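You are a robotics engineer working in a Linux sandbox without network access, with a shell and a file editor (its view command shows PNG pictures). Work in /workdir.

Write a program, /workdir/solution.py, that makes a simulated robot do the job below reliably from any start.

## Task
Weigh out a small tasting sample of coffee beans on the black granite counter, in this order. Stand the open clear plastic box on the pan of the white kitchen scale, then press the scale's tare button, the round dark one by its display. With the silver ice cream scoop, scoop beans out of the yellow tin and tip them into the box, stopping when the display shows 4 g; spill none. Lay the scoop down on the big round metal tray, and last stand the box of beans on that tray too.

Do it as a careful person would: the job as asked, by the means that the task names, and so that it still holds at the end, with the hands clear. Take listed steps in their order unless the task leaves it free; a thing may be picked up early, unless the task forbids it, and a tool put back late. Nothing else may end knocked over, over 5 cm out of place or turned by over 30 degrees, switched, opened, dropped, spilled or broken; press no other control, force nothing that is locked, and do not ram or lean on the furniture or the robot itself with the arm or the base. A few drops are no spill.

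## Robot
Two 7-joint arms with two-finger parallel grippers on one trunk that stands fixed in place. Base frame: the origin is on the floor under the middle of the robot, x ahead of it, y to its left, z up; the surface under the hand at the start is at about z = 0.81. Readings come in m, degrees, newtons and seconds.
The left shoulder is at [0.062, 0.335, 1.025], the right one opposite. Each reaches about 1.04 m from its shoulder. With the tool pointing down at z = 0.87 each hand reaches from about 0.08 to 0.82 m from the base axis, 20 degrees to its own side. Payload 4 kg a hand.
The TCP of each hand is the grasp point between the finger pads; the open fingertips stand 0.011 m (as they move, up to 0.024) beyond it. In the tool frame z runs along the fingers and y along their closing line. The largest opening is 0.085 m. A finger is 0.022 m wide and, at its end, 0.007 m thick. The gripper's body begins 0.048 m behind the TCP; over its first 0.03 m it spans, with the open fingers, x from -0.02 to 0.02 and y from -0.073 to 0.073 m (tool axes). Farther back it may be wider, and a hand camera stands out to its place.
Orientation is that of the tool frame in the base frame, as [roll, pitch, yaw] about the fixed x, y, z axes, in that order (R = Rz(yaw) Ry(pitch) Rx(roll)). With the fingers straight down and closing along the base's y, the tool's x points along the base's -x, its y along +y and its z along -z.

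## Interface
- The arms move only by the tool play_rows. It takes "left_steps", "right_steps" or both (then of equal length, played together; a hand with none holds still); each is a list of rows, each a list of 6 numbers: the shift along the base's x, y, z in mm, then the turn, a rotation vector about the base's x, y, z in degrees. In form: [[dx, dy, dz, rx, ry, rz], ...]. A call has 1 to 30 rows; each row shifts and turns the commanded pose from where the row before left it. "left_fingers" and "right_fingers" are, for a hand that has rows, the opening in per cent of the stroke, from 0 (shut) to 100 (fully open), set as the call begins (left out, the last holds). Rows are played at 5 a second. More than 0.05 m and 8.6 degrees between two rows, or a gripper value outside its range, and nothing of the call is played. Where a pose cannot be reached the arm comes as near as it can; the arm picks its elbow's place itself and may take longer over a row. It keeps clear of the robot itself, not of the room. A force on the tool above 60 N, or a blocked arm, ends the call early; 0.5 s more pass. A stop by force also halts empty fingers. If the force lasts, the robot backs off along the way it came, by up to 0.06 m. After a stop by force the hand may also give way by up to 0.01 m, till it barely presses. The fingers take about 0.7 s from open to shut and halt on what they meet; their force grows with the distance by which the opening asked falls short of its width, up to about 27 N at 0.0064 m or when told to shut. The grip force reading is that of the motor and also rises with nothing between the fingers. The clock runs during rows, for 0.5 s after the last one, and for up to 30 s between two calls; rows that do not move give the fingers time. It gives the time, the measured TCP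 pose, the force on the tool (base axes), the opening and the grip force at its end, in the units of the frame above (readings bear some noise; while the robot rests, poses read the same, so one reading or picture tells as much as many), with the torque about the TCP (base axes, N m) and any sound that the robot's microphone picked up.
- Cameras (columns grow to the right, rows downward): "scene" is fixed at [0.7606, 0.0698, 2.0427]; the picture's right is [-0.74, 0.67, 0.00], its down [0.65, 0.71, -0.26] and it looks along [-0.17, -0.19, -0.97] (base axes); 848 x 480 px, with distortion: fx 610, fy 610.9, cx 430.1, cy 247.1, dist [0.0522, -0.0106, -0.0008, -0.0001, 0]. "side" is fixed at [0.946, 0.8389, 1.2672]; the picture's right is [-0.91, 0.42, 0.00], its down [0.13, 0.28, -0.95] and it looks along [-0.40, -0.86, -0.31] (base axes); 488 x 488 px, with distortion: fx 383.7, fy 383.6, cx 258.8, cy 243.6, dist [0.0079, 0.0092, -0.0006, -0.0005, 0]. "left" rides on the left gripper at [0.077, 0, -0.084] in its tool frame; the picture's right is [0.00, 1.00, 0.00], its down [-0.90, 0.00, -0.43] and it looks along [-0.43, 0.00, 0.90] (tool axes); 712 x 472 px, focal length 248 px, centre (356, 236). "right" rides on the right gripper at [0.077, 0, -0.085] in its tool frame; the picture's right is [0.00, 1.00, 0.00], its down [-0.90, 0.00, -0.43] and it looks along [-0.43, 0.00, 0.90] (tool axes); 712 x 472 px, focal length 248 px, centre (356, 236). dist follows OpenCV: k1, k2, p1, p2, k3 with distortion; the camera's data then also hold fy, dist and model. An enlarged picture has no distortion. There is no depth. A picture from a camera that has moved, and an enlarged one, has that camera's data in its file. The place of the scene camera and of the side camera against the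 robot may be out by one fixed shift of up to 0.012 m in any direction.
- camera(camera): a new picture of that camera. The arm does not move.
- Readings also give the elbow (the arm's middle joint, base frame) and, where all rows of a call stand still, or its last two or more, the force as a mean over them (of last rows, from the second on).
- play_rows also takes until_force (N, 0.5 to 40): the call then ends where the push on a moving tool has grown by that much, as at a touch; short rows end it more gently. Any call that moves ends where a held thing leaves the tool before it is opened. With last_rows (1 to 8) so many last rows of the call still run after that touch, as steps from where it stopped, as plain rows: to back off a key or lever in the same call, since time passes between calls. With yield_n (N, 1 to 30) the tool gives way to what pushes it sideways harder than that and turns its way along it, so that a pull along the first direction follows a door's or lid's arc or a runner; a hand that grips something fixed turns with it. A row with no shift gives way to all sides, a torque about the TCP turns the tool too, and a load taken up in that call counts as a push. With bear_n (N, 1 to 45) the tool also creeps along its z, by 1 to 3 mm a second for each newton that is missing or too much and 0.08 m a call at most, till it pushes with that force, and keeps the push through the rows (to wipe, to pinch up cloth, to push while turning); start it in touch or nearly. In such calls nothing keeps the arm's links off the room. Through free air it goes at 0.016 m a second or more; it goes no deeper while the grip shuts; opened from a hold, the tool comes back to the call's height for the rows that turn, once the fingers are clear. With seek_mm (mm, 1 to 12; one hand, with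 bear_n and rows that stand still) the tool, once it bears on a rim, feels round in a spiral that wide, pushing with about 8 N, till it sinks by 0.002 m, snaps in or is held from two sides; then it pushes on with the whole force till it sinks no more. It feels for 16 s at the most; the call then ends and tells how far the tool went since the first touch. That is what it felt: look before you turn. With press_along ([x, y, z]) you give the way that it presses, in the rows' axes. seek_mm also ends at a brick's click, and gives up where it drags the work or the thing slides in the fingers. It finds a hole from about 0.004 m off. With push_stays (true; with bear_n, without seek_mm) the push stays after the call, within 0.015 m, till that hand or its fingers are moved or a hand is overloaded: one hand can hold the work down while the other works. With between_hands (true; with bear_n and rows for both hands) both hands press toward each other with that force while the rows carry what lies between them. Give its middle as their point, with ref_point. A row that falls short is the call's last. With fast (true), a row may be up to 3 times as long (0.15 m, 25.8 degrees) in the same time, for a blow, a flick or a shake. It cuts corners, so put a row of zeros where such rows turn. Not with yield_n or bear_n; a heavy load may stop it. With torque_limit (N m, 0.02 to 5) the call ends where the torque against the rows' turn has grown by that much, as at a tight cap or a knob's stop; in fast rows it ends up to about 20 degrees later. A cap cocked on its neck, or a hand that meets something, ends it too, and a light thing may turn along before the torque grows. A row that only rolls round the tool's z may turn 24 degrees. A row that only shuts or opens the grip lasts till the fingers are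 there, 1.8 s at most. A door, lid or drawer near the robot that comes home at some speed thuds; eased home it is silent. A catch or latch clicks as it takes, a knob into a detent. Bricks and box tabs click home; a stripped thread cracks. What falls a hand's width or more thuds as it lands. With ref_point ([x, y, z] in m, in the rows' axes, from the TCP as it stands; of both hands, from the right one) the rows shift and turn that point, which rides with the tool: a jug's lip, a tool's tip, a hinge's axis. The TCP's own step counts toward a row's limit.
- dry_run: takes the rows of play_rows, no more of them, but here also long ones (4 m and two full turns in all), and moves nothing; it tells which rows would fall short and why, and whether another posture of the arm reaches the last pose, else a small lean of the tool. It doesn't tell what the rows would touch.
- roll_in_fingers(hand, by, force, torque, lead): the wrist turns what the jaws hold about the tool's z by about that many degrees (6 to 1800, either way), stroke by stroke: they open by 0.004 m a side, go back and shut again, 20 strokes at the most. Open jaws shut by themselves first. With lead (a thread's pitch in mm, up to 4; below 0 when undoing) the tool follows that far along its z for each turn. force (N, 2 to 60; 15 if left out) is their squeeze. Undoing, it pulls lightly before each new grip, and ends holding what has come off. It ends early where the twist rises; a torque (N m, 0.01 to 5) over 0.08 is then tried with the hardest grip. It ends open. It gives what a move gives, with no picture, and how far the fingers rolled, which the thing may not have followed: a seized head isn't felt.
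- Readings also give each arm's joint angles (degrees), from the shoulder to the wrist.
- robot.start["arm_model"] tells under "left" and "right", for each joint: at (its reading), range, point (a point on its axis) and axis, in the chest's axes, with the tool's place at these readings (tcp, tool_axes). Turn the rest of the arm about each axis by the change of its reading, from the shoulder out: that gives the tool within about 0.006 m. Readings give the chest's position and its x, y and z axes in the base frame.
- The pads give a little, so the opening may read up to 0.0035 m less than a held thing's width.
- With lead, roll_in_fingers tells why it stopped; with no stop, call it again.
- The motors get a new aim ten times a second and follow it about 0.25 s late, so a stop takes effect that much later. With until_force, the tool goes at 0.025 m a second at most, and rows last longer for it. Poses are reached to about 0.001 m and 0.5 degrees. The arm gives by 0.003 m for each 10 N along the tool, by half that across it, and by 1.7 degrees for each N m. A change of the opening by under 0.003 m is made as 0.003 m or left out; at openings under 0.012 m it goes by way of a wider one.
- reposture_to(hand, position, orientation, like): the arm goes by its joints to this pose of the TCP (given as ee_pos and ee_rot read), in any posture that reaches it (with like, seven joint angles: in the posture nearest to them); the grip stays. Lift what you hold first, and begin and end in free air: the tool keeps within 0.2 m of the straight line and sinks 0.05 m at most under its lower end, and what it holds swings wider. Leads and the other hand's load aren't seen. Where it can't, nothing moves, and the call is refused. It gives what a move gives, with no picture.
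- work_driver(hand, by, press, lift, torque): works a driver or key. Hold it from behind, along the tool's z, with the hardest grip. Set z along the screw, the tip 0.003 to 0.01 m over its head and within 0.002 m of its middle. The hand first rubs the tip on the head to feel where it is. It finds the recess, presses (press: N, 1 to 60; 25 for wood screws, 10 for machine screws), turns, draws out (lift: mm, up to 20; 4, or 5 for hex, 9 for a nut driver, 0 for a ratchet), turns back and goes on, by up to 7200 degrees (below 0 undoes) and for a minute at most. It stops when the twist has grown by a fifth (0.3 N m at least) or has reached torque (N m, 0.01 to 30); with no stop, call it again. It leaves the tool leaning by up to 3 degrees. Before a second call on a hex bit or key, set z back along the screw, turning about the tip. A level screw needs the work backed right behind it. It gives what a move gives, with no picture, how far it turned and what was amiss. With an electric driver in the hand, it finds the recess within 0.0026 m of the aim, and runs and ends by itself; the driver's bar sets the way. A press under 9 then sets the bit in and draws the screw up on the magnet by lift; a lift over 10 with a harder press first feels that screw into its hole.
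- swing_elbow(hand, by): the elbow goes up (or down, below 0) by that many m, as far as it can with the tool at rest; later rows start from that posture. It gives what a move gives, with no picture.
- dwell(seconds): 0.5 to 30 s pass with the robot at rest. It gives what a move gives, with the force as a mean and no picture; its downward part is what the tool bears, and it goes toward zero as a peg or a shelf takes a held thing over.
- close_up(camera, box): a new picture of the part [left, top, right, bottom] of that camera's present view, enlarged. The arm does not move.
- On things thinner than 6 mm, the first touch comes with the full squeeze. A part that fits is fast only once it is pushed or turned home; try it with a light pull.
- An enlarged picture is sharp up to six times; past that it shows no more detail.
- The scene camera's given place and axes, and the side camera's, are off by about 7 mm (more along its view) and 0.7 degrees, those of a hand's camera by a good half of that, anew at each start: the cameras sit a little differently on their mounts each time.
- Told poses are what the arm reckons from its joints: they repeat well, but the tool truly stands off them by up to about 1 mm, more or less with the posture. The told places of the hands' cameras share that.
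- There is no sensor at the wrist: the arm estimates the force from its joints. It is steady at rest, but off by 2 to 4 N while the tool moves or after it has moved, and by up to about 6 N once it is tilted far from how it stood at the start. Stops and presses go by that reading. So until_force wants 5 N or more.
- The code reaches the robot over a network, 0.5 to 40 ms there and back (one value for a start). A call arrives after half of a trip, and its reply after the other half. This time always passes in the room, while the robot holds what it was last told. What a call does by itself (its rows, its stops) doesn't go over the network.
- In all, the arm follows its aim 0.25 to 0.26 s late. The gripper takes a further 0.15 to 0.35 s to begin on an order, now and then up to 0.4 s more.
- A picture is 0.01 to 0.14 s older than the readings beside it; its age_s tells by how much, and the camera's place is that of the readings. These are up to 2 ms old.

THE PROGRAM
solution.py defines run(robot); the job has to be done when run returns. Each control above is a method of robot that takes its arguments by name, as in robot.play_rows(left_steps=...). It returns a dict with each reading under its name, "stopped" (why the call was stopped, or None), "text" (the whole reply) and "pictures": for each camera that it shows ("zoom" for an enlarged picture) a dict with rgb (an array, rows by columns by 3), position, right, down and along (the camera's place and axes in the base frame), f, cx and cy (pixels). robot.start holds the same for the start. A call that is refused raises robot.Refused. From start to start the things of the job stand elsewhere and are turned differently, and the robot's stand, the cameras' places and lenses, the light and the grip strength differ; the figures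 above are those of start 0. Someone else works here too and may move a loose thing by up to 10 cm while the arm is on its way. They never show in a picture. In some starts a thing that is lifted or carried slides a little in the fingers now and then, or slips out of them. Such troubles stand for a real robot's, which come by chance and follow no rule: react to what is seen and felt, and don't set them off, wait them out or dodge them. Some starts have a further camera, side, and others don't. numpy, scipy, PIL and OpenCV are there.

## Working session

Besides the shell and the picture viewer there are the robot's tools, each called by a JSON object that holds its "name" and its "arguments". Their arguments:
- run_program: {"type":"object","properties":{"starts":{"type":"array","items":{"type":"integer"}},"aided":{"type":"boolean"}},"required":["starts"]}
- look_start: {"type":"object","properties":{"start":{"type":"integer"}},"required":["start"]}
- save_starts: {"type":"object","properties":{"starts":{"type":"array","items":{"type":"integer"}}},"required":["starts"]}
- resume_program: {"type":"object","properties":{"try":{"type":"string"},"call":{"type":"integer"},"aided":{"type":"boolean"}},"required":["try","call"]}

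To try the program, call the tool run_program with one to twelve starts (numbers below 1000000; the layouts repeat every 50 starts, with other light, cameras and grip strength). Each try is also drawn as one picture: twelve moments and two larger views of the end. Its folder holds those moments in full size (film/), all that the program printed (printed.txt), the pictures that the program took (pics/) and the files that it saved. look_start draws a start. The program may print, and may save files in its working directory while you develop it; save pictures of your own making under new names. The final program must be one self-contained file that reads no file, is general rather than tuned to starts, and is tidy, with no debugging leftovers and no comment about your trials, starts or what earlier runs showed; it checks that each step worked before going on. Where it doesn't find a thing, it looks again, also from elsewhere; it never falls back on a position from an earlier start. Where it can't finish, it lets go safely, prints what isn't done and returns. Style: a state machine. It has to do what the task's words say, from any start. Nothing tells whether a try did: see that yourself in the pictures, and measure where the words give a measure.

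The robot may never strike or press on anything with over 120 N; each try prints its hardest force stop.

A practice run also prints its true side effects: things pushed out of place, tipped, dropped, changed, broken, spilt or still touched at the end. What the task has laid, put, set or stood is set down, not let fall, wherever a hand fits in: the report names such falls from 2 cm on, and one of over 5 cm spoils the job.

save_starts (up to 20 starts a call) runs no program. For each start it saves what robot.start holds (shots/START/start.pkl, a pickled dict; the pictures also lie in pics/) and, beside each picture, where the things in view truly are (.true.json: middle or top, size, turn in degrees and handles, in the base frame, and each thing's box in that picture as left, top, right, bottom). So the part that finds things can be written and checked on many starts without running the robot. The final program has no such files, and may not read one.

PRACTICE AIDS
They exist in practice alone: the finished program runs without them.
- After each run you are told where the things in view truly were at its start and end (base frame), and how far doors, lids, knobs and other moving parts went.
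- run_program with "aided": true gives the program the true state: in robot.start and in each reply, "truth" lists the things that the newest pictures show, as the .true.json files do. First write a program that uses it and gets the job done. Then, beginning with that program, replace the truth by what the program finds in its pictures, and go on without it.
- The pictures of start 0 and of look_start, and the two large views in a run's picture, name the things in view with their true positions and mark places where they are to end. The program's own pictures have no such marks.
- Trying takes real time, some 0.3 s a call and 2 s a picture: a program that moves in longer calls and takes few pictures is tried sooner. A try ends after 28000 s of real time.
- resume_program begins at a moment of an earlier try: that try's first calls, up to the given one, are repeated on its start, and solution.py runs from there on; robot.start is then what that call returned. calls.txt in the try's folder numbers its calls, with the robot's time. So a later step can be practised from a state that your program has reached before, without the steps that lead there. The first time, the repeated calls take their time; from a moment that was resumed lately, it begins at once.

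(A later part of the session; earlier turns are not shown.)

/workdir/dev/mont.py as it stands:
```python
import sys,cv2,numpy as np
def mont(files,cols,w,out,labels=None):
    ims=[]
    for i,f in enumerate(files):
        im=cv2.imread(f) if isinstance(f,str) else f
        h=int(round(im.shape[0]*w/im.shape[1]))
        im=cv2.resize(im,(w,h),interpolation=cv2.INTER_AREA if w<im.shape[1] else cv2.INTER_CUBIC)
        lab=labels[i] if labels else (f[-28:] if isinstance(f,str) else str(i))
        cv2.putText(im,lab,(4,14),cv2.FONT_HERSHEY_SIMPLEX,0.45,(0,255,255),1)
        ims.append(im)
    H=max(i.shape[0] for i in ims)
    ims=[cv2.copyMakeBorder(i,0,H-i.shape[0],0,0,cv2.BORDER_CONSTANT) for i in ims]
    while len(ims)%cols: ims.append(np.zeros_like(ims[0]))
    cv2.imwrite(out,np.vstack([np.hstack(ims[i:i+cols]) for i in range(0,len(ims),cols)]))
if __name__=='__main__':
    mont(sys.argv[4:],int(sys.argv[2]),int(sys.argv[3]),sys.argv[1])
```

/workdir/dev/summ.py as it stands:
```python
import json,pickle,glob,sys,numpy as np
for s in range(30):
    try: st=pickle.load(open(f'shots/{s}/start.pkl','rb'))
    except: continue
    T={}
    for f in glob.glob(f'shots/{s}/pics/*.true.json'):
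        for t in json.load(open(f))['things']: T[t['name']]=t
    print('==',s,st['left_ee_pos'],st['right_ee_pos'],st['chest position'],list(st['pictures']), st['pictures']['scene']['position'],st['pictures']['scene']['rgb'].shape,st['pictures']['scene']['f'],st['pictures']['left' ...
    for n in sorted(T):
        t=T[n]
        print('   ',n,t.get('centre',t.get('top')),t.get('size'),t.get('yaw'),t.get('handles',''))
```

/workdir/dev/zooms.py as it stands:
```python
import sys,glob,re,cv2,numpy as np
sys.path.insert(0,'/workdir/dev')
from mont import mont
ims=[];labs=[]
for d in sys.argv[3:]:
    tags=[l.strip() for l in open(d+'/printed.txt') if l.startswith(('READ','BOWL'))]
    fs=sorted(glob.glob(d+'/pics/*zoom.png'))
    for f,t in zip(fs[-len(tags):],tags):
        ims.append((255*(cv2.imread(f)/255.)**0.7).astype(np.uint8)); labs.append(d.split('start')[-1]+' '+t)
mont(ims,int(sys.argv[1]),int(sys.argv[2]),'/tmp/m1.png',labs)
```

```bash
cd /workdir; python3 dev/mont.py /tmp/a.png 2 800 start0/pics/000_scene.png start0/pics/000_side.png start0/pics/000_left.png start0/pics/000_right.png; for d in runs/012_start*; do echo $d; ls $d; done; python3 dev/summ.py | grep -v -e 'pan' -e button | head -100
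```

```text
runs/012_start113
calls.txt
film
film.png
pics
printed.txt
solution.py
runs/012_start13
calls.txt
film
film.png
pics
printed.txt
solution.py
runs/012_start163
calls.txt
film
film.png
pics
printed.txt
solution.py
runs/012_start63
calls.txt
film
film.png
pics
printed.txt
solution.py
== 0 [0.453, 0.0797, 1.085] [0.4339, -0.3276, 1.1039] [-0.0, -0.0001, 1.0247] ['scene', 'right', 'left', 'side'] [0.7606 0.0698 2.0427] (480, 848, 3) 610.0 248.4 (472, 712, 3)
    coffee bean tin [0.793, 0.08, 0.852] [0.09, 0.09, 0.085] -91.0 
    food box [0.5, -0.296, 0.84] [0.162, 0.09, 0.061] -90.0 
    ice cream scoop [0.484, 0.248, 0.823] [0.19, 0.048, 0.026] 31.0 [[0.448, 0.226, 0.823]]
    kitchen scale [0.62, -0.096, 0.819] [0.17, 0.22, 0.018] -90.0 
    lid [0.48, -0.496, 0.818] [0.17, 0.098, 0.017] -90.0 
    serving tray [0.848, -0.439, 0.819] [0.38, 0.38, 0.018] 95.0 
== 1 [0.4161, 0.1961, 1.1211] [0.4451, -0.1149, 1.1162] [-0.0001, -0.0001, 1.0248] ['scene', 'right', 'left', 'side'] [1.0561 0.1649 1.968 ] (480, 848, 3) 608.1 248.4 (472, 712, 3)
    coffee bean tin [0.813, 0.205, 0.852] [0.09, 0.09, 0.085] 34.0 
    food box [0.5, -0.056, 0.84] [0.162, 0.09, 0.061] -90.0 
    ice cream scoop [0.483, 0.375, 0.823] [0.19, 0.048, 0.026] 133.0 [[0.512, 0.344, 0.823]]
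    kitchen scale [0.62, 0.144, 0.819] [0.17, 0.22, 0.018] -90.0 
    lid [0.48, -0.256, 0.818] [0.17, 0.098, 0.017] -90.0 
    serving tray [0.829, -0.202, 0.819] [0.38, 0.38, 0.018] 161.0 
== 2 [0.4763, 0.2608, 1.0805] [0.4277, -0.1684, 1.0661] [0.0001, 0.0, 1.0249] ['scene', 'right', 'left', 'side'] [0.698  0.4345 2.2276] (480, 848, 3) 411.7 248.4 (472, 712, 3)
    coffee bean tin [0.422, 0.34, 0.852] [0.09, 0.09, 0.085] 48.0 
    food box [0.415, -0.095, 0.84] [0.162, 0.09, 0.061] -13.0 
    ice cream scoop [0.612, 0.672, 0.823] [0.19, 0.048, 0.026] 83.0 [[0.607, 0.63, 0.823]]
    kitchen scale [0.57, 0.11, 0.819] [0.17, 0.22, 0.018] -90.0 
    lid [0.43, -0.29, 0.818] [0.17, 0.098, 0.017] -90.0 
    serving tray [0.84, -0.396, 0.819] [0.38, 0.38, 0.018] -115.0 
== 3 [0.4379, 0.14, 1.0652] [0.4231, -0.1806, 1.1238] [-0.0001, -0.0001, 1.0249] ['scene', 'right', 'left', 'side'] [0.7626 0.3618 2.0591] (480, 848, 3) 511.2 248.4 (472, 712, 3)
    coffee bean tin [0.507, 0.388, 0.852] [0.09, 0.09, 0.085] 51.0 
    food box [0.41, -0.152, 0.84] [0.162, 0.09, 0.061] -42.0 
    ice cream scoop [0.673, 0.379, 0.823] [0.19, 0.048, 0.026] 127.0 [[0.699, 0.345, 0.823]]
    kitchen scale [0.649, 0.0, 0.819] [0.17, 0.22, 0.018] -90.0 
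    lid [0.509, -0.4, 0.818] [0.17, 0.098, 0.017] -90.0 
    serving tray [0.876, -0.364, 0.819] [0.38, 0.38, 0.018] -80.0 
== 4 [0.3713, 0.2707, 1.1391] [0.4463, -0.108, 1.1273] [0.0001, 0.0, 1.0248] ['scene', 'right', 'left', 'side'] [0.832  0.029  2.1531] (480, 848, 3) 467.6 248.4 (472, 712, 3)
    coffee bean tin [0.595, 0.353, 0.852] [0.09, 0.09, 0.085] 162.0 
    food box [0.396, -0.012, 0.84] [0.162, 0.09, 0.061] -154.0 
    ice cream scoop [0.453, 0.555, 0.823] [0.19, 0.048, 0.026] -123.0 [[0.476, 0.591, 0.823]]
    kitchen scale [0.57, 0.196, 0.819] [0.17, 0.22, 0.018] -90.0 
    lid [0.43, -0.204, 0.818] [0.17, 0.098, 0.017] -90.0 
    serving tray [0.779, -0.291, 0.819] [0.38, 0.38, 0.018] 112.0 
== 5 [0.4836, 0.2477, 1.0462] [0.4402, -0.1338, 1.0927] [-0.0001, -0.0, 1.0248] ['scene', 'right', 'left', 'side'] [0.7998 0.07   2.1436] (480, 848, 3) 487.5 248.4 (472, 712, 3)
    coffee bean tin [0.491, 0.303, 0.852] [0.09, 0.09, 0.085] -100.0 
    food box [0.478, -0.076, 0.84] [0.162, 0.09, 0.061] -9.0 
    ice cream scoop [0.429, 0.535, 0.823] [0.19, 0.048, 0.026] 93.0 [[0.431, 0.492, 0.823]]
    kitchen scale [0.57, 0.113, 0.819] [0.17, 0.22, 0.018] -90.0 
    lid [0.43, -0.287, 0.818] [0.17, 0.098, 0.017] -90.0 
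    serving tray [0.856, -0.252, 0.819] [0.38, 0.38, 0.018] 168.0 
== 6 [0.4595, 0.0109, 1.1564] [0.41, -0.3571, 1.1016] [-0.0, 0.0, 1.0248] ['scene', 'right', 'left', 'side'] [ 0.7187 -0.157   2.095 ] (480, 848, 3) 635.0 248.4 (472, 712, 3)
    coffee bean tin [0.381, 0.218, 0.852] [0.09, 0.09, 0.085] -52.0 
    food box [0.45, -0.235, 0.84] [0.162, 0.09, 0.061] 179.0 
    ice cream scoop [0.607, 0.199, 0.823] [0.19, 0.048, 0.026] -35.0 [[0.572, 0.223, 0.823]]
    kitchen scale [0.57, -0.066, 0.819] [0.17, 0.22, 0.018] -90.0 
    lid [0.43, -0.466, 0.818] [0.17, 0.098, 0.017] -90.0 
    serving tray [0.812, -0.577, 0.819] [0.38, 0.38, 0.018] 92.0 
== 7 [0.4318, 0.1588, 1.1423] [0.3539, -0.1278, 1.1484] [-0.0001, -0.0002, 1.0247] ['scene', 'right', 'left', 'side'] [ 0.5089 -0.298   2.0751] (480, 848, 3) 650.2 248.4 (472, 712, 3)
    coffee bean tin [0.904, 0.313, 0.852] [0.09, 0.09, 0.085] -92.0 
    food box [0.415, -0.045, 0.84] [0.162, 0.09, 0.061] 12.0 
    ice cream scoop [0.531, 0.305, 0.823] [0.19, 0.048, 0.026] -175.0 [[0.573, 0.309, 0.823]]
    kitchen scale [0.676, 0.1, 0.819] [0.17, 0.22, 0.018] -90.0 
    lid [0.536, -0.3, 0.818] [0.17, 0.098, 0.017] -90.0 
    serving tray [0.877, -0.344, 0.819] [0.38, 0.38, 0.018] -80.0 
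== 8 [0.539, 0.0697, 1.0704] [0.3738, -0.2682, 1.1536] [0.0001, -0.0001, 1.0248] ['scene', 'right', 'left', 'side'] [0.8447 0.1341 2.0457] (480, 848, 3) 581.1 248.4 (472, 712, 3)
    coffee bean tin [0.63, 0.286, 0.852] [0.09, 0.09, 0.085] 33.0 
    enamel mug [0.75, 0.285, 0.848] [0.11, 0.08, 0.075] -90.0 
    food box [0.457, -0.311, 0.84] [0.162, 0.09, 0.061] -167.0 
    ice cream scoop [0.411, 0.283, 0.823] [0.19, 0.048, 0.026] 26.0 [[0.373, 0.265, 0.823]]
    kitchen scale [0.57, -0.15, 0.819] [0.17, 0.22, 0.018] -90.0 
    lid [0.43, -0.55, 0.818] [0.17, 0.098, 0.017] -90.0 
    serving tray [0.779, -0.526, 0.819] [0.38, 0.38, 0.018] -81.0 
== 9 [0.4013, 0.2246, 1.1555] [0.3667, -0.0843, 1.1422] [-0.0001, -0.0001, 1.0248] ['scene', 'right', 'left', 'side'] [0.4829 0.2863 2.1682] (480, 848, 3) 342.1 248.4 (472, 712, 3)
    coffee bean tin [0.617, 0.451, 0.852] [0.09, 0.09, 0.085] 84.0 
    food box [0.375, -0.045, 0.84] [0.162, 0.09, 0.061] 94.0 
    ice cream scoop [0.505, 0.596, 0.823] [0.19, 0.048, 0.026] 87.0 [[0.503, 0.553, 0.823]]
    kitchen scale [0.57, 0.127, 0.819] [0.17, 0.22, 0.018] -90.0 
    lid [0.43, -0.273, 0.818] [0.17, 0.098, 0.017] -90.0 
    serving tray [0.768, -0.237, 0.819] [0.38, 0.38, 0.018] 147.0 
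== 10 [0.4867, 0.2416, 1.0594] [0.4082, -0.2126, 1.1119] [0.0, -0.0001, 1.0247] ['scene', 'right', 'left', 'side'] [0.9599 0.107  2.0663] (480, 848, 3) 583.7 248.4 (472, 712, 3)
    coffee bean tin [0.702, 0.349, 0.852] [0.09, 0.09, 0.085] 129.0 
    enamel mug [0.75, 0.503, 0.848] [0.11, 0.08, 0.075] -90.0 
    food box [0.402, -0.107, 0.84] [0.162, 0.09, 0.061] -25.0 
    ice cream scoop [0.382, 0.364, 0.823] [0.19, 0.048, 0.026] -99.0 [[0.389, 0.406, 0.823]]
    kitchen scale [0.57, 0.068, 0.819] [0.17, 0.22, 0.018] -90.0 
    lid [0.43, -0.332, 0.818] [0.17, 0.098, 0.017] -90.0 
    serving tray [0.852, -0.299, 0.819] [0.38, 0.38, 0.018] 74.0 
== 11 [0.4447, 0.1172, 1.0696] [0.4158, -0.1964, 1.1189] [0.0, -0.0001, 1.0248] ['scene', 'right', 'left', 'side'] [0.7654 0.1202 2.1506] (480, 848, 3) 457.9 248.4 (472, 712, 3)
    coffee bean tin [0.872, 0.146, 0.852] [0.09, 0.09, 0.085] 119.0 
    food box [0.457, -0.226, 0.84] [0.162, 0.09, 0.061] -11.0 
    ice cream scoop [0.686, 0.522, 0.823] [0.19, 0.048, 0.026] -39.0 [[0.653, 0.548, 0.823]]
    kitchen scale [0.684, 0.0, 0.819] [0.17, 0.22, 0.018] -90.0 
    lid [0.544, -0.4, 0.818] [0.17, 0.098, 0.017] -90.0 
    serving tray [0.903, -0.339, 0.819] [0.38, 0.38, 0.018] -180.0 
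== 12 [0.4452, 0.1161, 1.0731] [0.4585, -0.3967, 1.0797] [-0.0, 0.0, 1.0248] ['scene', 'right', 'left', 'side'] [0.6254 0.049  2.1008] (480, 848, 3) 456.8 248.4 (472, 712, 3)
    coffee bean tin [0.79, 0.212, 0.852] [0.09, 0.09, 0.085] -102.0 
    food box [0.395, -0.289, 0.84] [0.162, 0.09, 0.061] -3.0 
    ice cream scoop [0.413, 0.245, 0.823] [0.19, 0.048, 0.026] -123.0 [[0.436, 0.281, 0.823]]
    kitchen scale [0.57, -0.042, 0.819] [0.17, 0.22, 0.018] -90.0 
    lid [0.43, -0.442, 0.818] [0.17, 0.098, 0.017] -90.0 
    serving tray [0.791, -0.445, 0.819] [0.38, 0.38, 0.018] -157.0 
== 13 [0.4355, 0.148, 1.1024] [0.4322, -0.1564, 1.1329] [0.0002, -0.0001, 1.0247] ['scene', 'right', 'left', 'side'] [0.4158 0.1855 2.0177] (480, 848, 3) 443.4 248.4 (472, 712, 3)
    coffee bean tin [0.459, 0.279, 0.852] [0.09, 0.09, 0.085] 180.0 
    food box [0.498, -0.069, 0.84] [0.162, 0.09, 0.061] 177.0 
    ice cream scoop [0.709, 0.317, 0.823] [0.19, 0.048, 0.026] 21.0 [[0.669, 0.302, 0.823]]
    kitchen scale [0.62, 0.094, 0.819] [0.17, 0.22, 0.018] -90.0 
    lid [0.48, -0.306, 0.818] [0.17, 0.098, 0.017] -90.0 
    serving tray [0.875, -0.297, 0.819] [0.38, 0.38, 0.018] 44.0 
```

View /tmp/a.png

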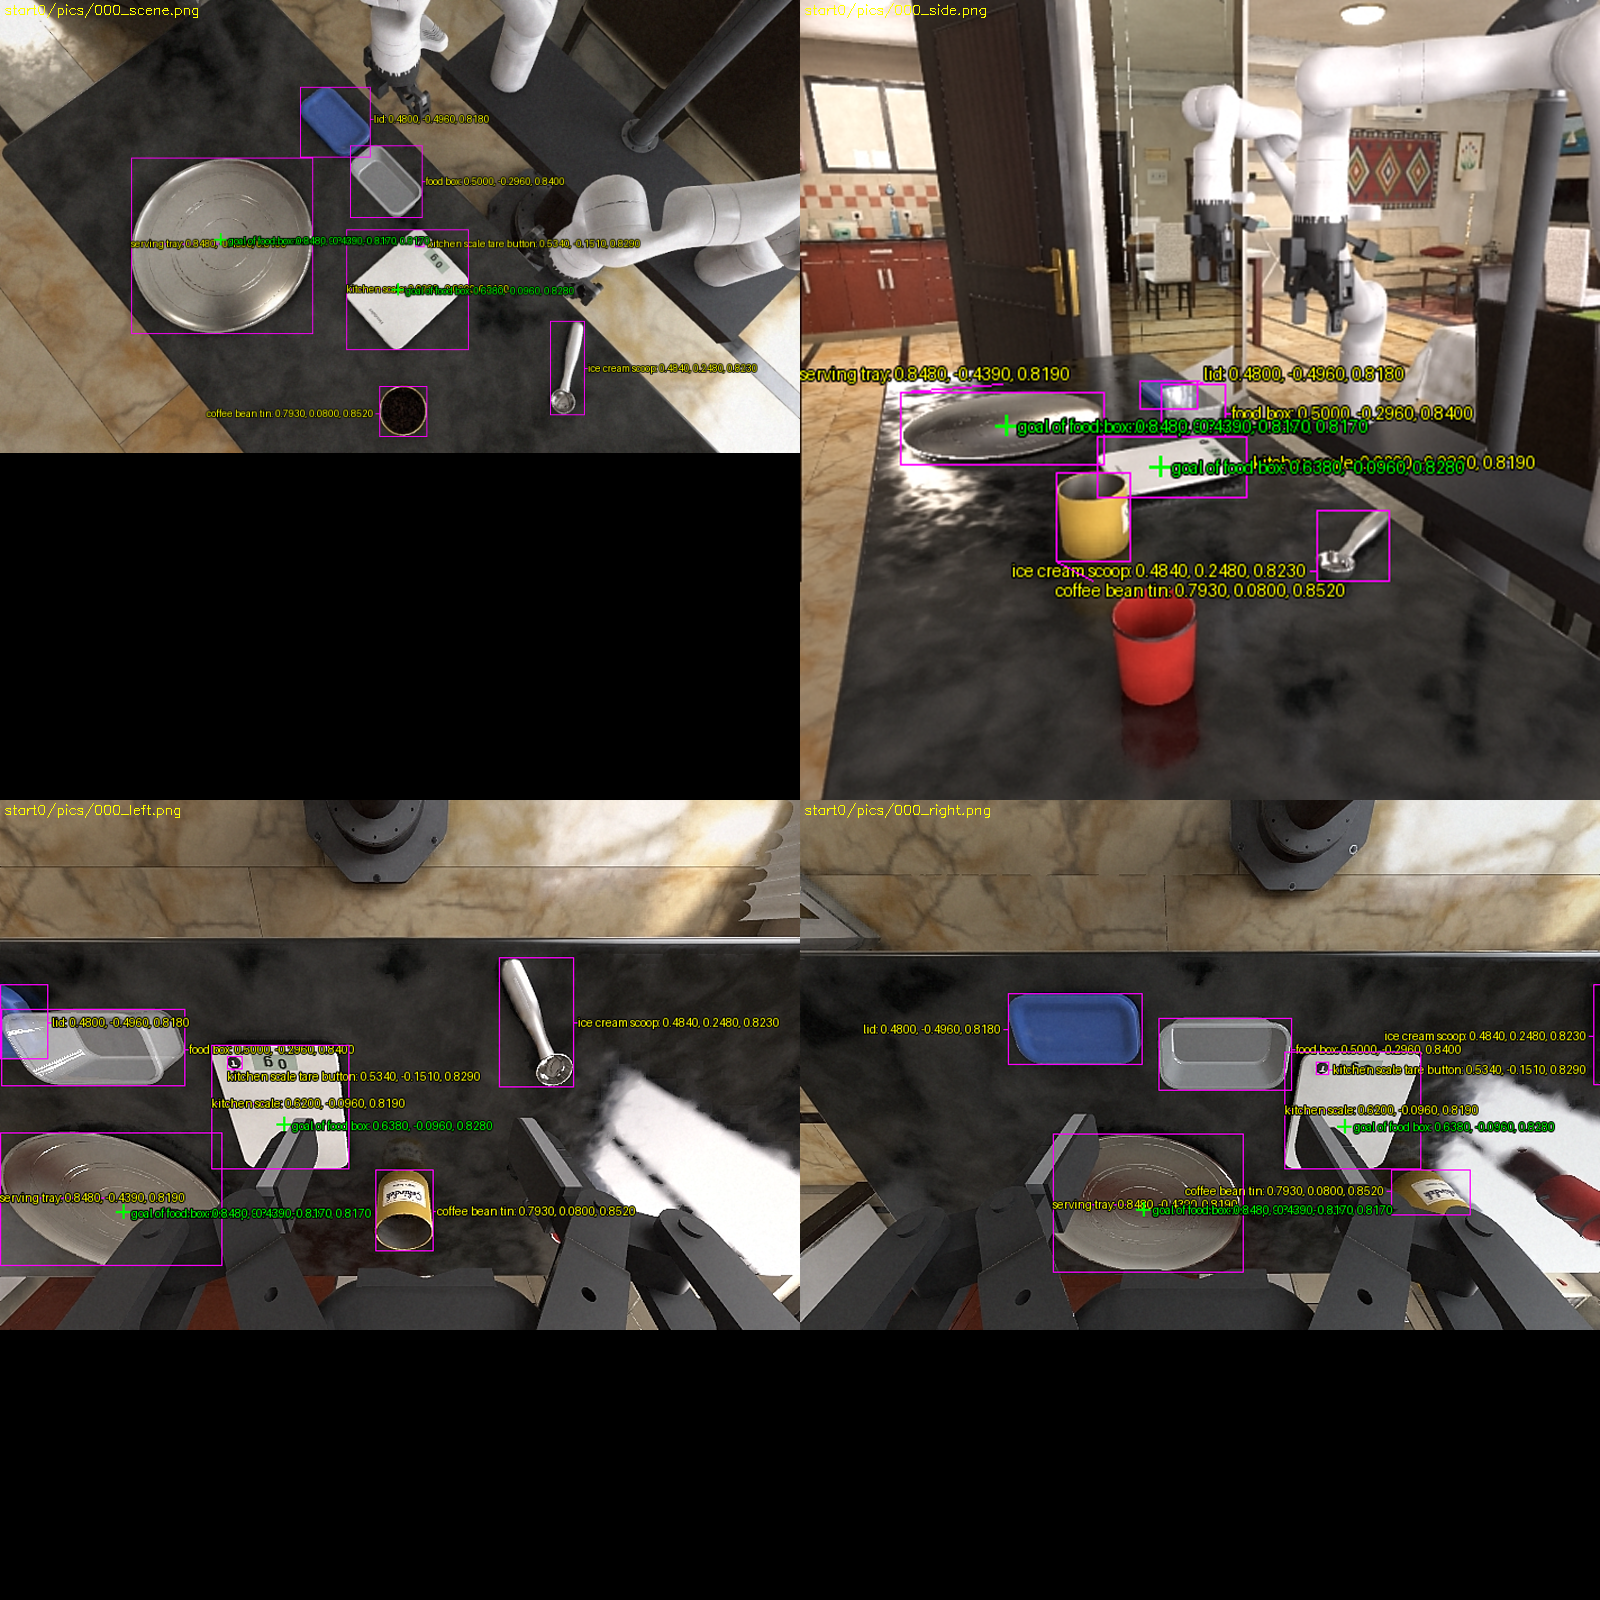

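```bash
cd /workdir; python3 dev/zooms.py 5 380 runs/012_start113 runs/012_start63; cat runs/012_start113/printed.txt | cut -c1-200 | tail -60
```

```text
[(27.4, 0, 90, 1), (-558.9, 0, 90, -1), (-305.5, 0, -90, 1), (-928.9, 0, -90, -1), (-902.4, 180, 90, 1), (-182.0, 180, 90, -1), (-601.8, 180, -90, 1), (-219.3, 180, -90, -1)]
path right [ 0.496 -0.111  0.923] err [-0.1  0.  -0.5] 0.2 F [0.1, -0.9, 0.9] M [0.33, 0.04, -0.1] w 0.0341 t 4.2 real 3.6
path right [ 0.496 -0.111  0.863] err [-0.3  0.1 -0.3] 0.2 F [-0.8, -1.0, -0.7] M [0.09, -0.11, -0.09] w 0.0341 t 5.2 real 1.7
path right [0.596 0.094 0.881] err [ 0.4 -0.1  1.7] 0.2 F [-0.1, -2.6, 1.9] M [0.45, 0.1, 0.03] w 0.0071 t 9.8 real 8.8
path right [0.534 0.039 0.985] err [ 0.4 -0.5 -0.9] 0.1 F [0.2, -1.0, 0.9] M [0.2, -0.02, -0.05] w 0.0341 t 16.7 real 27.6
path right [0.534 0.039 0.857] err [-0.3 -0.3  0.2] 0.1 F [-0.1, -0.4, -0.8] M [0.24, -0.05, -0.03] w 0.0 t 18.0 real 6.5
stopped stopped in row 6 (right hand): the force on the tool changed by as much as was asked; the commanded pose now lies on the row's line, as far along as the tool got
path right [0.534 0.039 0.847] err [-0.4  0.2  5.3] 0.1 F [-1.1, -1.7, 1.5] M [0.36, -0.15, -0.08] w 0.0 t 19.9 real 7.9
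path right [ 0.56 -0.13  0.98] err [ 0.2 -0.4 -0.8] 0.6 F [0.6, -1.0, -0.1] M [0.16, 0.2, -0.05] w 0.0 t 22.2 real 10.1
READ tare 23.9
path left [0.658 0.297 0.97 ] err [-0.4  0.9  1. ] 0.2 F [-0.9, 0.2, 0.3] M [-0.14, -0.03, -0.02] w 0.0512 t 26.9 real 12.5
path left [0.658 0.297 0.83 ] err [ 0.9 -1.5 -0. ] 0.9 F [0.0, -1.1, 3.8] M [-0.3, 0.61, 0.27] w 0.0512 t 28.4 real 5.3
path left [0.658 0.297 0.98 ] err [-0.8  1.9 -2.3] 0.4 F [-0.9, -0.2, -1.0] M [-0.02, 0.02, 0.05] w 0.0267 t 32.3 real 11.5
  truth {'name': 'ice cream scoop', 'centre': [0.709, 0.32, 0.969], 'size': [0.19, 0.048, 0.026], 'yaw': 21.0, 'tilt': 1, 'foot_top_z': [0.955, 0.984], 'handles': [[0.669, 0.304, 0.969]]}
[(7.2, -75, -70, -1), (9.6, -90, -70, -1), (10.7, -90, -50, -1), (12.3, -75, -50, -1)]
path left [0.445 0.323 1.062] err [ 0.8 -0.8  0.2] 0.3 F [0.0, -0.3, -0.1] M [0.02, 0.05, -0.09] w 0.0267 t 36.5 real 19.3
path left [0.445 0.323 0.997] err [-0.  -0.3  0.1] 0.2 F [-0.6, -0.5, -0.4] M [0.09, 0.02, -0.06] w 0.0267 t 37.6 real 9.4
path left [0.434 0.365 0.954] err [0.4 0.1 0.8] 0.4 F [-0.7, -1.3, -0.3] M [0.31, -0.01, -0.03] w 0.0267 t 41.3 real 38.2
path left [0.441 0.342 0.993] err [ 0.5  0.  -0.3] 0.4 F [-1.1, -0.3, -2.0] M [0.07, -0.09, -0.14] w 0.0267 t 42.8 real 15.0
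BOWL tilt 55 43.9
path left [0.425 0.4   0.934] err [-0.3  0.2  0.7] 0.4 F [-1.2, -0.2, -0.5] M [0.17, 0.02, 0.12] w 0.0267 t 46.8 real 25.8
BOWL out 46.8
path left [0.556 0.191 0.939] err [-0.1 -0.1 -1.1] 0.2 F [-0.2, -0.8, -0.9] M [0.18, 0.04, 0.17] w 0.0267 t 49.2 real 18.7
BOWL at box 49.2
path left [0.58  0.162 0.983] err [1.2 1.  0.5] 0.2 F [-1.8, -0.1, -0.9] M [0.24, -0.01, 0.36] w 0.0267 t 54.1 real 34.1
READ tilt 114 55.2
BOWL tilt 55.2
READ later 56.8
path left [0.56  0.187 0.98 ] err [-0.4 -0.4  0.1] 0.2 F [-0.5, -0.6, -0.1] M [0.27, 0.03, 0.0] w 0.0267 t 58.8 real 9.1
path left [0.446 0.32  1.062] err [-0.1  0.4 -0.2] 0.3 F [-0.4, -0.3, -1.6] M [0.05, -0.05, -0.15] w 0.0267 t 60.5 real 8.5
path left [0.446 0.32  0.997] err [-0.4 -0.6  0.5] 0.2 F [-0.7, 0.2, -0.4] M [-0.02, -0.02, -0.14] w 0.0267 t 61.5 real 5.3
path left [0.435 0.362 0.954] err [ 0.4 -0.2 -0.4] 0.3 F [-0.6, -1.3, -1.0] M [0.3, -0.1, -0.09] w 0.0267 t 64.4 real 19.6
path left [0.444 0.321 1.007] err [0.  0.2 0.3] 0.3 F [-0.2, -0.8, -2.0] M [0.08, 0.09, -0.01] w 0.0267 t 66.1 real 14.3
BOWL tilt 65 67.2
path left [0.423 0.401 0.934] err [ 0.9  0.5 -0.6] 0.6 F [-1.3, -0.7, -0.6] M [0.3, -0.02, 0.2] w 0.0267 t 70.3 real 24.1
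BOWL out 70.3
path left [0.556 0.191 0.939] err [-1.7 -1.2 -0. ] 0.4 F [-2.1, 0.1, -1.3] M [0.04, 0.05, 0.17] w 0.0267 t 72.5 real 15.2
BOWL at box 72.5
path left [0.58  0.162 0.983] err [-0.5  0.1 -0.2] 0.3 F [-1.0, 0.0, -1.3] M [0.08, 0.2, 0.15] w 0.0267 t 77.5 real 29.5
READ tilt 114 78.6
BOWL tilt 78.6
READ later 80.2
path left [0.56  0.187 0.98 ] err [-0.2  0.2  0.4] 0.3 F [-1.7, 0.0, -0.1] M [0.21, 0.02, 0.21] w 0.0267 t 82.2 real 10.6
path left [0.444 0.321 1.062] err [ 1.5  0.4 -0.2] 0.3 F [-0.6, -0.2, -2.6] M [0.04, -0.02, -0.04] w 0.0267 t 83.9 real 7.6
path left [0.444 0.321 0.997] err [-0.9 -0.8 -0.6] 0.4 F [-0.8, 0.0, -0.9] M [0.01, -0.02, -0.11] w 0.0267 t 84.8 real 6.8
path left [0.433 0.363 0.954] err [ 1.  -0.1  0.3] 0.3 F [-1.6, -1.4, -1.4] M [0.23, -0.28, 0.22] w 0.0267 t 87.9 real 33.3
path left [0.451 0.297 1.016] err [ 0.   0.9 -0.5] 0.2 F [-0.6, 0.0, -0.8] M [-0.09, 0.05, -0.08] w 0.0267 t 90.0 real 24.5
BOWL tilt 75 91.1
path left [0.423 0.401 0.934] err [-0.4  0.2  0.1] 0.2 F [-1.0, -0.6, -1.1] M [0.13, 0.01, 0.16] w 0.0267 t 94.4 real 25.3
BOWL out 94.4
path left [0.556 0.191 0.939] err [-0.5 -1.7 -0.2] 0.1 F [-1.6, 0.8, -1.1] M [0.06, 0.02, 0.17] w 0.0267 t 96.8 real 14.8
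BOWL at box 96.8
path left [0.58  0.162 0.983] err [ 0.8 -0.3 -1.3] 0.2 F [-1.2, 0.0, -2.0] M [0.03, -0.02, 0.09] w 0.0267 t 101.8 real 38.3
READ tilt 114 102.8
BOWL tilt 102.8
READ later 104.4
path left [0.56  0.187 0.98 ] err [-0.3 -0.8  0.9] 0.3 F [-2.0, -0.6, -0.7] M [0.26, -0.03, 0.14] w 0.0267 t 106.4 real 16.6
  truth {'name': 'coffee bean tin', 'centre': [0.456, 0.278, 0.852], 'size': [0.09, 0.09, 0.085], 'yaw': 177.0, 'tilt': 0, 'foot_top_z': [0.81, 0.895]}
  truth {'name': 'food box', 'centre': [0.639, 0.093, 0.858], 'size': [0.162, 0.09, 0.061], 'yaw': 90.0, 'tilt': 0, 'foot_top_z': [0.828, 0.889]}
  truth {'name': 'ice cream scoop', 'centre': [0.584, 0.142, 0.953], 'size': [0.19, 0.048, 0.026], 'yaw': -55.0, 'tilt': 45, 'foot_top_z': [0.893, 1.014], 'handles': [[0.561, 0.174, 0.97]]}
```

View /tmp/m1.png

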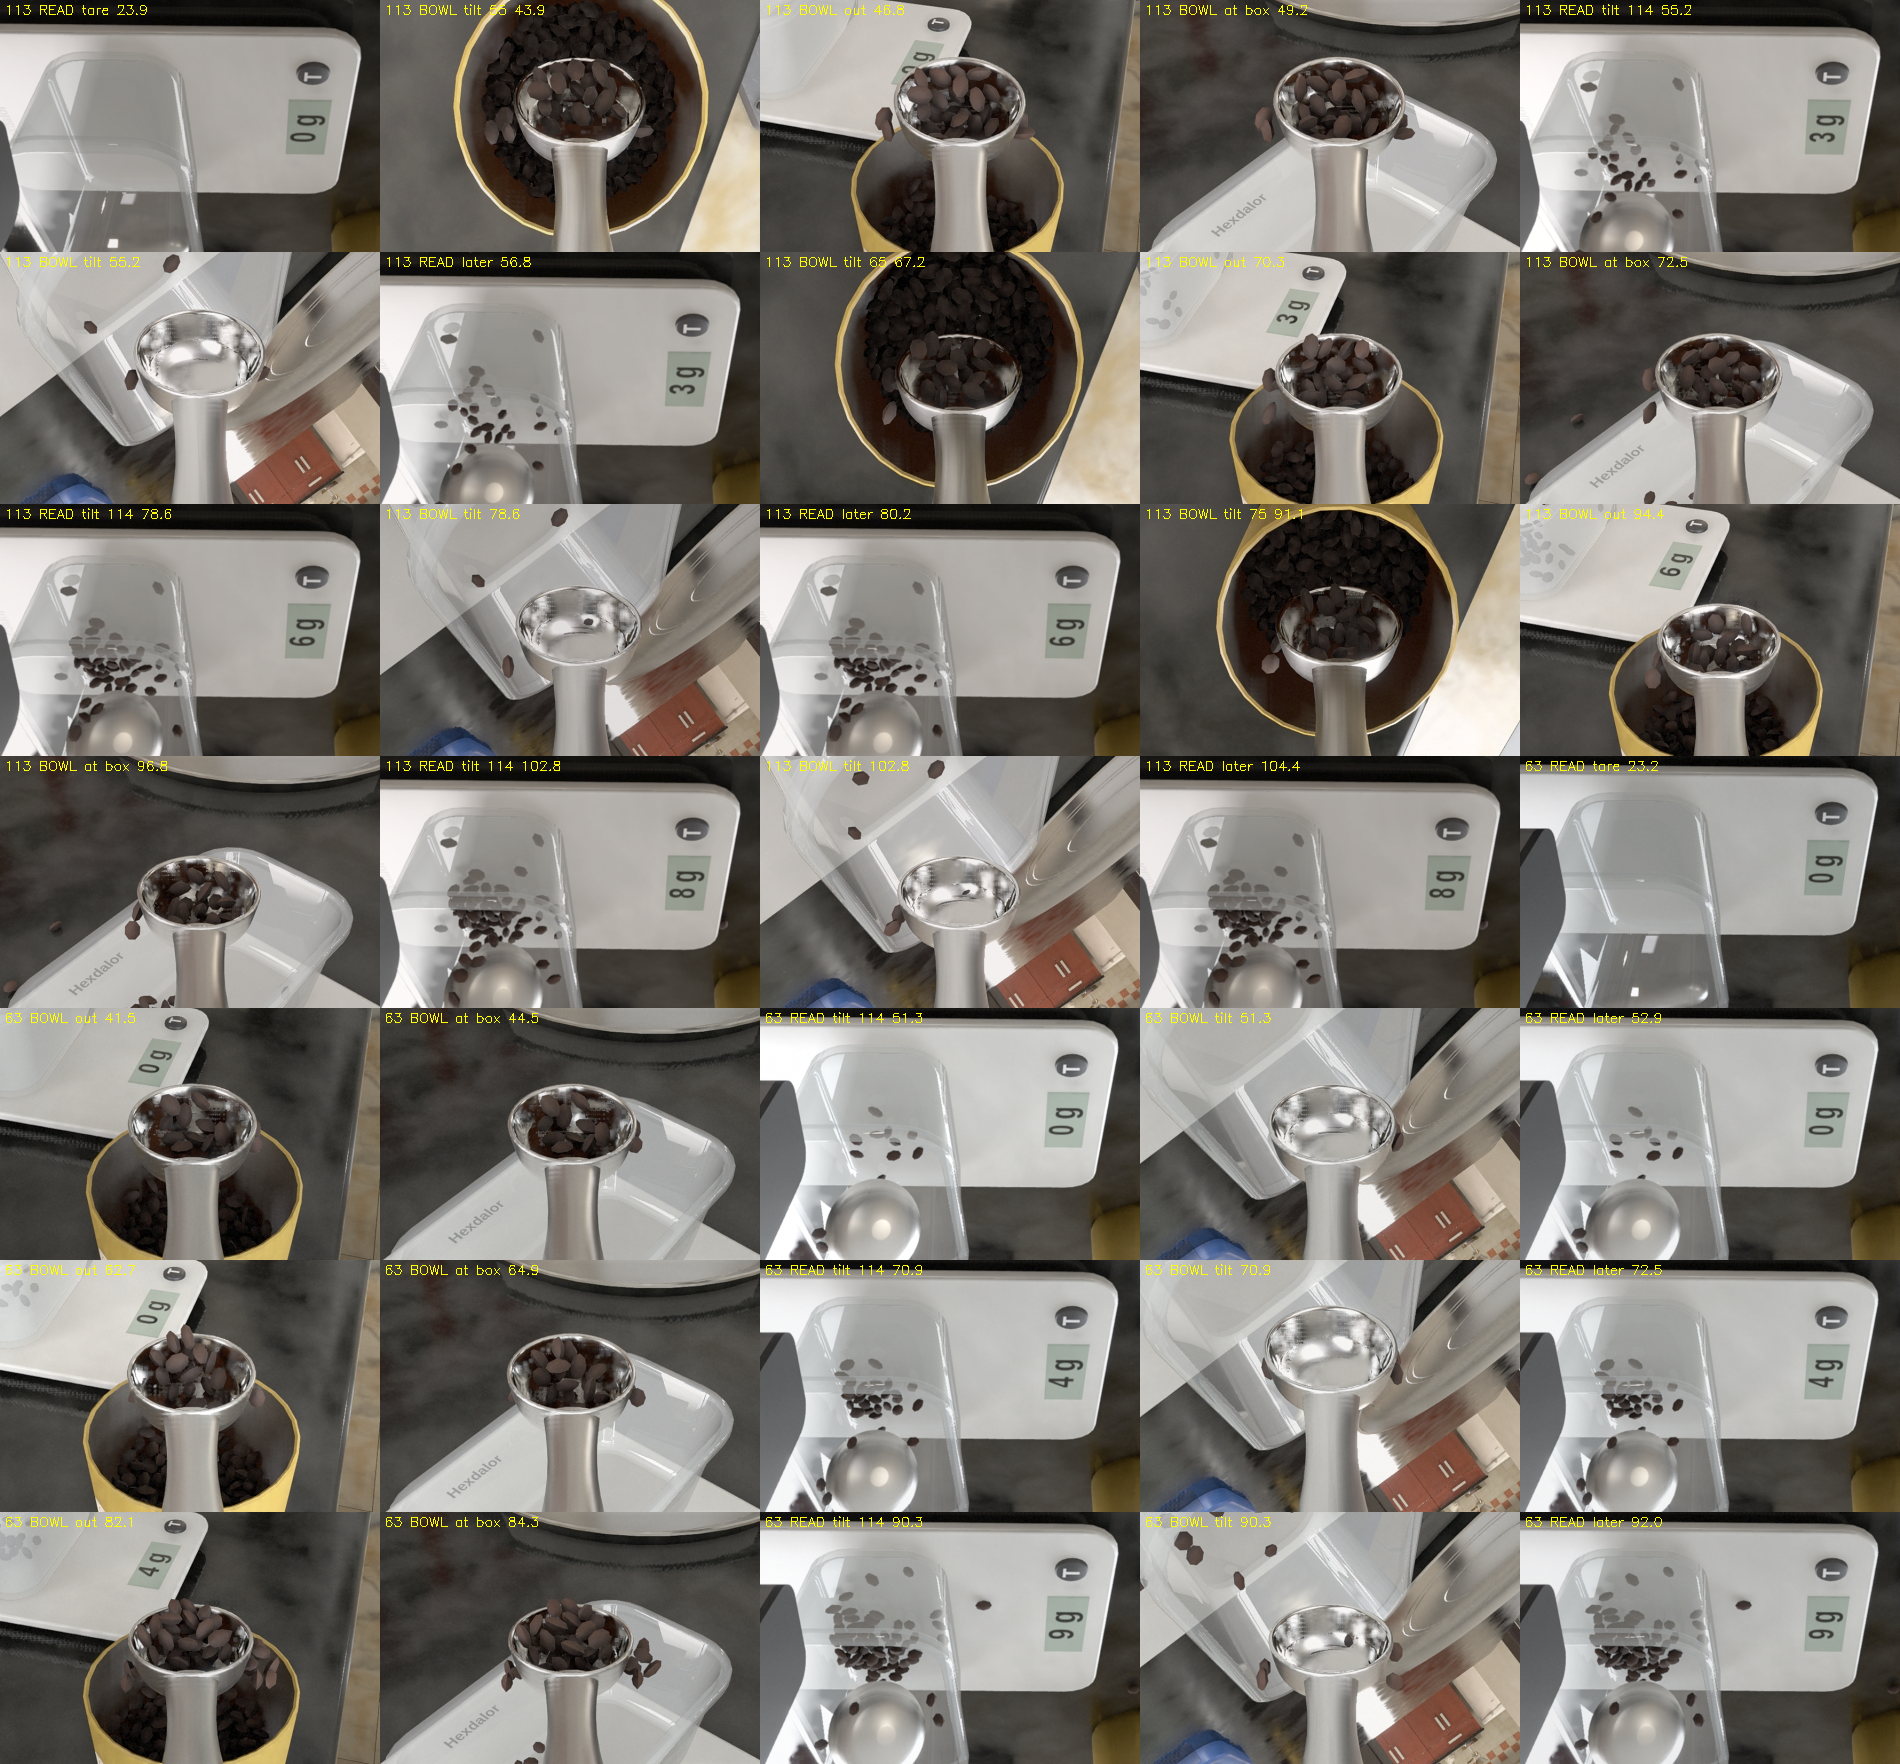

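```bash
cd /workdir; python3 dev/zooms.py 6 330 runs/012_start13 runs/012_start163; python3 dev/summ.py | grep -e == -e 'tin' -e scoop -e tray -e mug -e 'scale \[' -e box | awk '{printf "%s", ($1=="==")?"\n"$2":":" "substr($0,5,60)}' | sed -e 's/\[0.09, 0.09, 0.085\]//;s/\[0.162, 0.09, 0.061\]//;s/\[0.19, 0.048, 0.026\]//;s/\[0.17, 0.22, 0.018\]//;s/\[0.38, 0.38, 0.018\]//;s/coffee bean //;s/ice cream //;s/kitchen //;s/serving //;s/food //' | cut -c1-260 | tail -17
```

```text
13: tin [0.459, 0.279, 0.852]  18 box [0.498, -0.069, 0.84]  177.0  scoop [0.709, 0.317, 0.823]  2 scale [0.62, 0.094, 0.819]  -90.0 tray [0.875, -0.297, 0.819]  44.0
14: tin [0.476, 0.23, 0.852]  3.0 box [0.412, -0.17, 0.84]  -14.0  scoop [0.504, 0.475, 0.823]  - scale [0.57, 0.001, 0.819]  -90.0 tray [0.805, -0.533, 0.819]  -137
15: tin [0.663, 0.305, 0.852]  10 box [0.403, -0.162, 0.84]  -1.0  scoop [0.402, 0.372, 0.823]  1 scale [0.531, 0.0, 0.819]  -90.0  tray [0.811, -0.509, 0.819]  -77.
16: tin [0.458, 0.04, 0.852]  23. box [0.467, -0.347, 0.84]  153.0  scoop [0.651, 0.386, 0.823]  1 scale [0.62, -0.143, 0.819]  -90. tray [0.849, -0.54, 0.819]  -5.0 
17: tin [0.47, 0.189, 0.852]  -74 box [0.395, -0.242, 0.84]  136.0  scoop [0.453, 0.508, 0.823]  - scale [0.57, -0.045, 0.819]  -90. tray [0.777, -0.508, 0.819]  -146
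18: tin [0.547, 0.367, 0.852]  13 box [0.413, 0.045, 0.84]  7.0  scoop [0.434, 0.654, 0.823]  - scale [0.57, 0.211, 0.819]  -90.0 tray [0.74, -0.314, 0.819]  -97.0
19: tin [0.721, -0.281, 0.852]  - box [0.905, 0.054, 0.84]  -178.0  scoop [0.746, -0.406, 0.823]   scale [0.77, -0.1, 0.819]  90.0  tray [0.582, 0.459, 0.819]  -89.0
20: tin [0.73, 0.055, 0.852]  -15 box [0.487, -0.316, 0.84]  -101.0  scoop [0.475, 0.078, 0.823]  3 scale [0.57, -0.125, 0.819]  -90. tray [0.82, -0.6, 0.819]  179.0 
21: tin [0.876, 0.244, 0.852]  16 box [0.516, -0.074, 0.84]  76.0  scoop [0.631, 0.571, 0.823]  9 scale [0.71, 0.0, 0.819]  -90.0  tray [0.882, -0.403, 0.819]  -73.
22: tin [0.76, -0.056, 0.852]  6. box [0.386, -0.313, 0.84]  -101.0  scoop [0.59, 0.344, 0.823]  -2 scale [0.57, -0.143, 0.819]  -90. tray [0.781, -0.551, 0.819]  133.
23: tin [0.429, 0.536, 0.852]  -2 box [0.482, -0.022, 0.84]  -79.0  scoop [0.709, 0.381, 0.823]  - scale [0.57, 0.179, 0.819]  -90.0 tray [0.793, -0.22, 0.819]  -84.0
24: tin [0.588, 0.331, 0.852]  -1 box [0.416, -0.038, 0.84]  33.0  scoop [0.453, 0.466, 0.823]  - scale [0.57, 0.153, 0.819]  -90.0 tray [0.834, -0.393, 0.819]  100.
25: tin [0.559, 0.157, 0.852]  15 box [0.609, -0.248, 0.84]  40.0  scoop [0.616, 0.501, 0.823]  2 scale [0.766, -0.05, 0.819]  -90. tray [0.926, -0.38, 0.819]  -90.0
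26: tin [0.77, 0.466, 0.852]  -16 box [0.395, 0.0, 0.84]  179.0  scoop [0.446, 0.562, 0.823]  - scale [0.57, 0.18, 0.819]  -90.0  tray [0.79, -0.24, 0.819]  85.0 
27: tin [0.459, 0.251, 0.852]  -1 box [0.548, -0.173, 0.84]  21.0  scoop [0.464, 0.431, 0.823]  - scale [0.688, 0.0, 0.819]  -90.0  tray [0.848, -0.33, 0.819]  -90.0
28: tin [0.721, 0.107, 0.852]  -1 enamel mug [0.75, 0.296, 0.848] [0.11, 0.08, 0.075] -90.0  box [0.395, -0.264, 0.84]  85.0  scoop [0.42, 0.242, 0.823]  11 scale [0.57, -0.139, 0.819]  -90. tray [0.763, -0.474, 0.819]  -4.0
29: tin [0.747, -0.031, 0.852]  1 box [0.45, -0.401, 0.84]  -90.0  scoop [0.473, 0.193, 0.823]  - scale [0.57, -0.201, 0.819]  -90. tray [0.827, -0.613, 0.819]  -138
```

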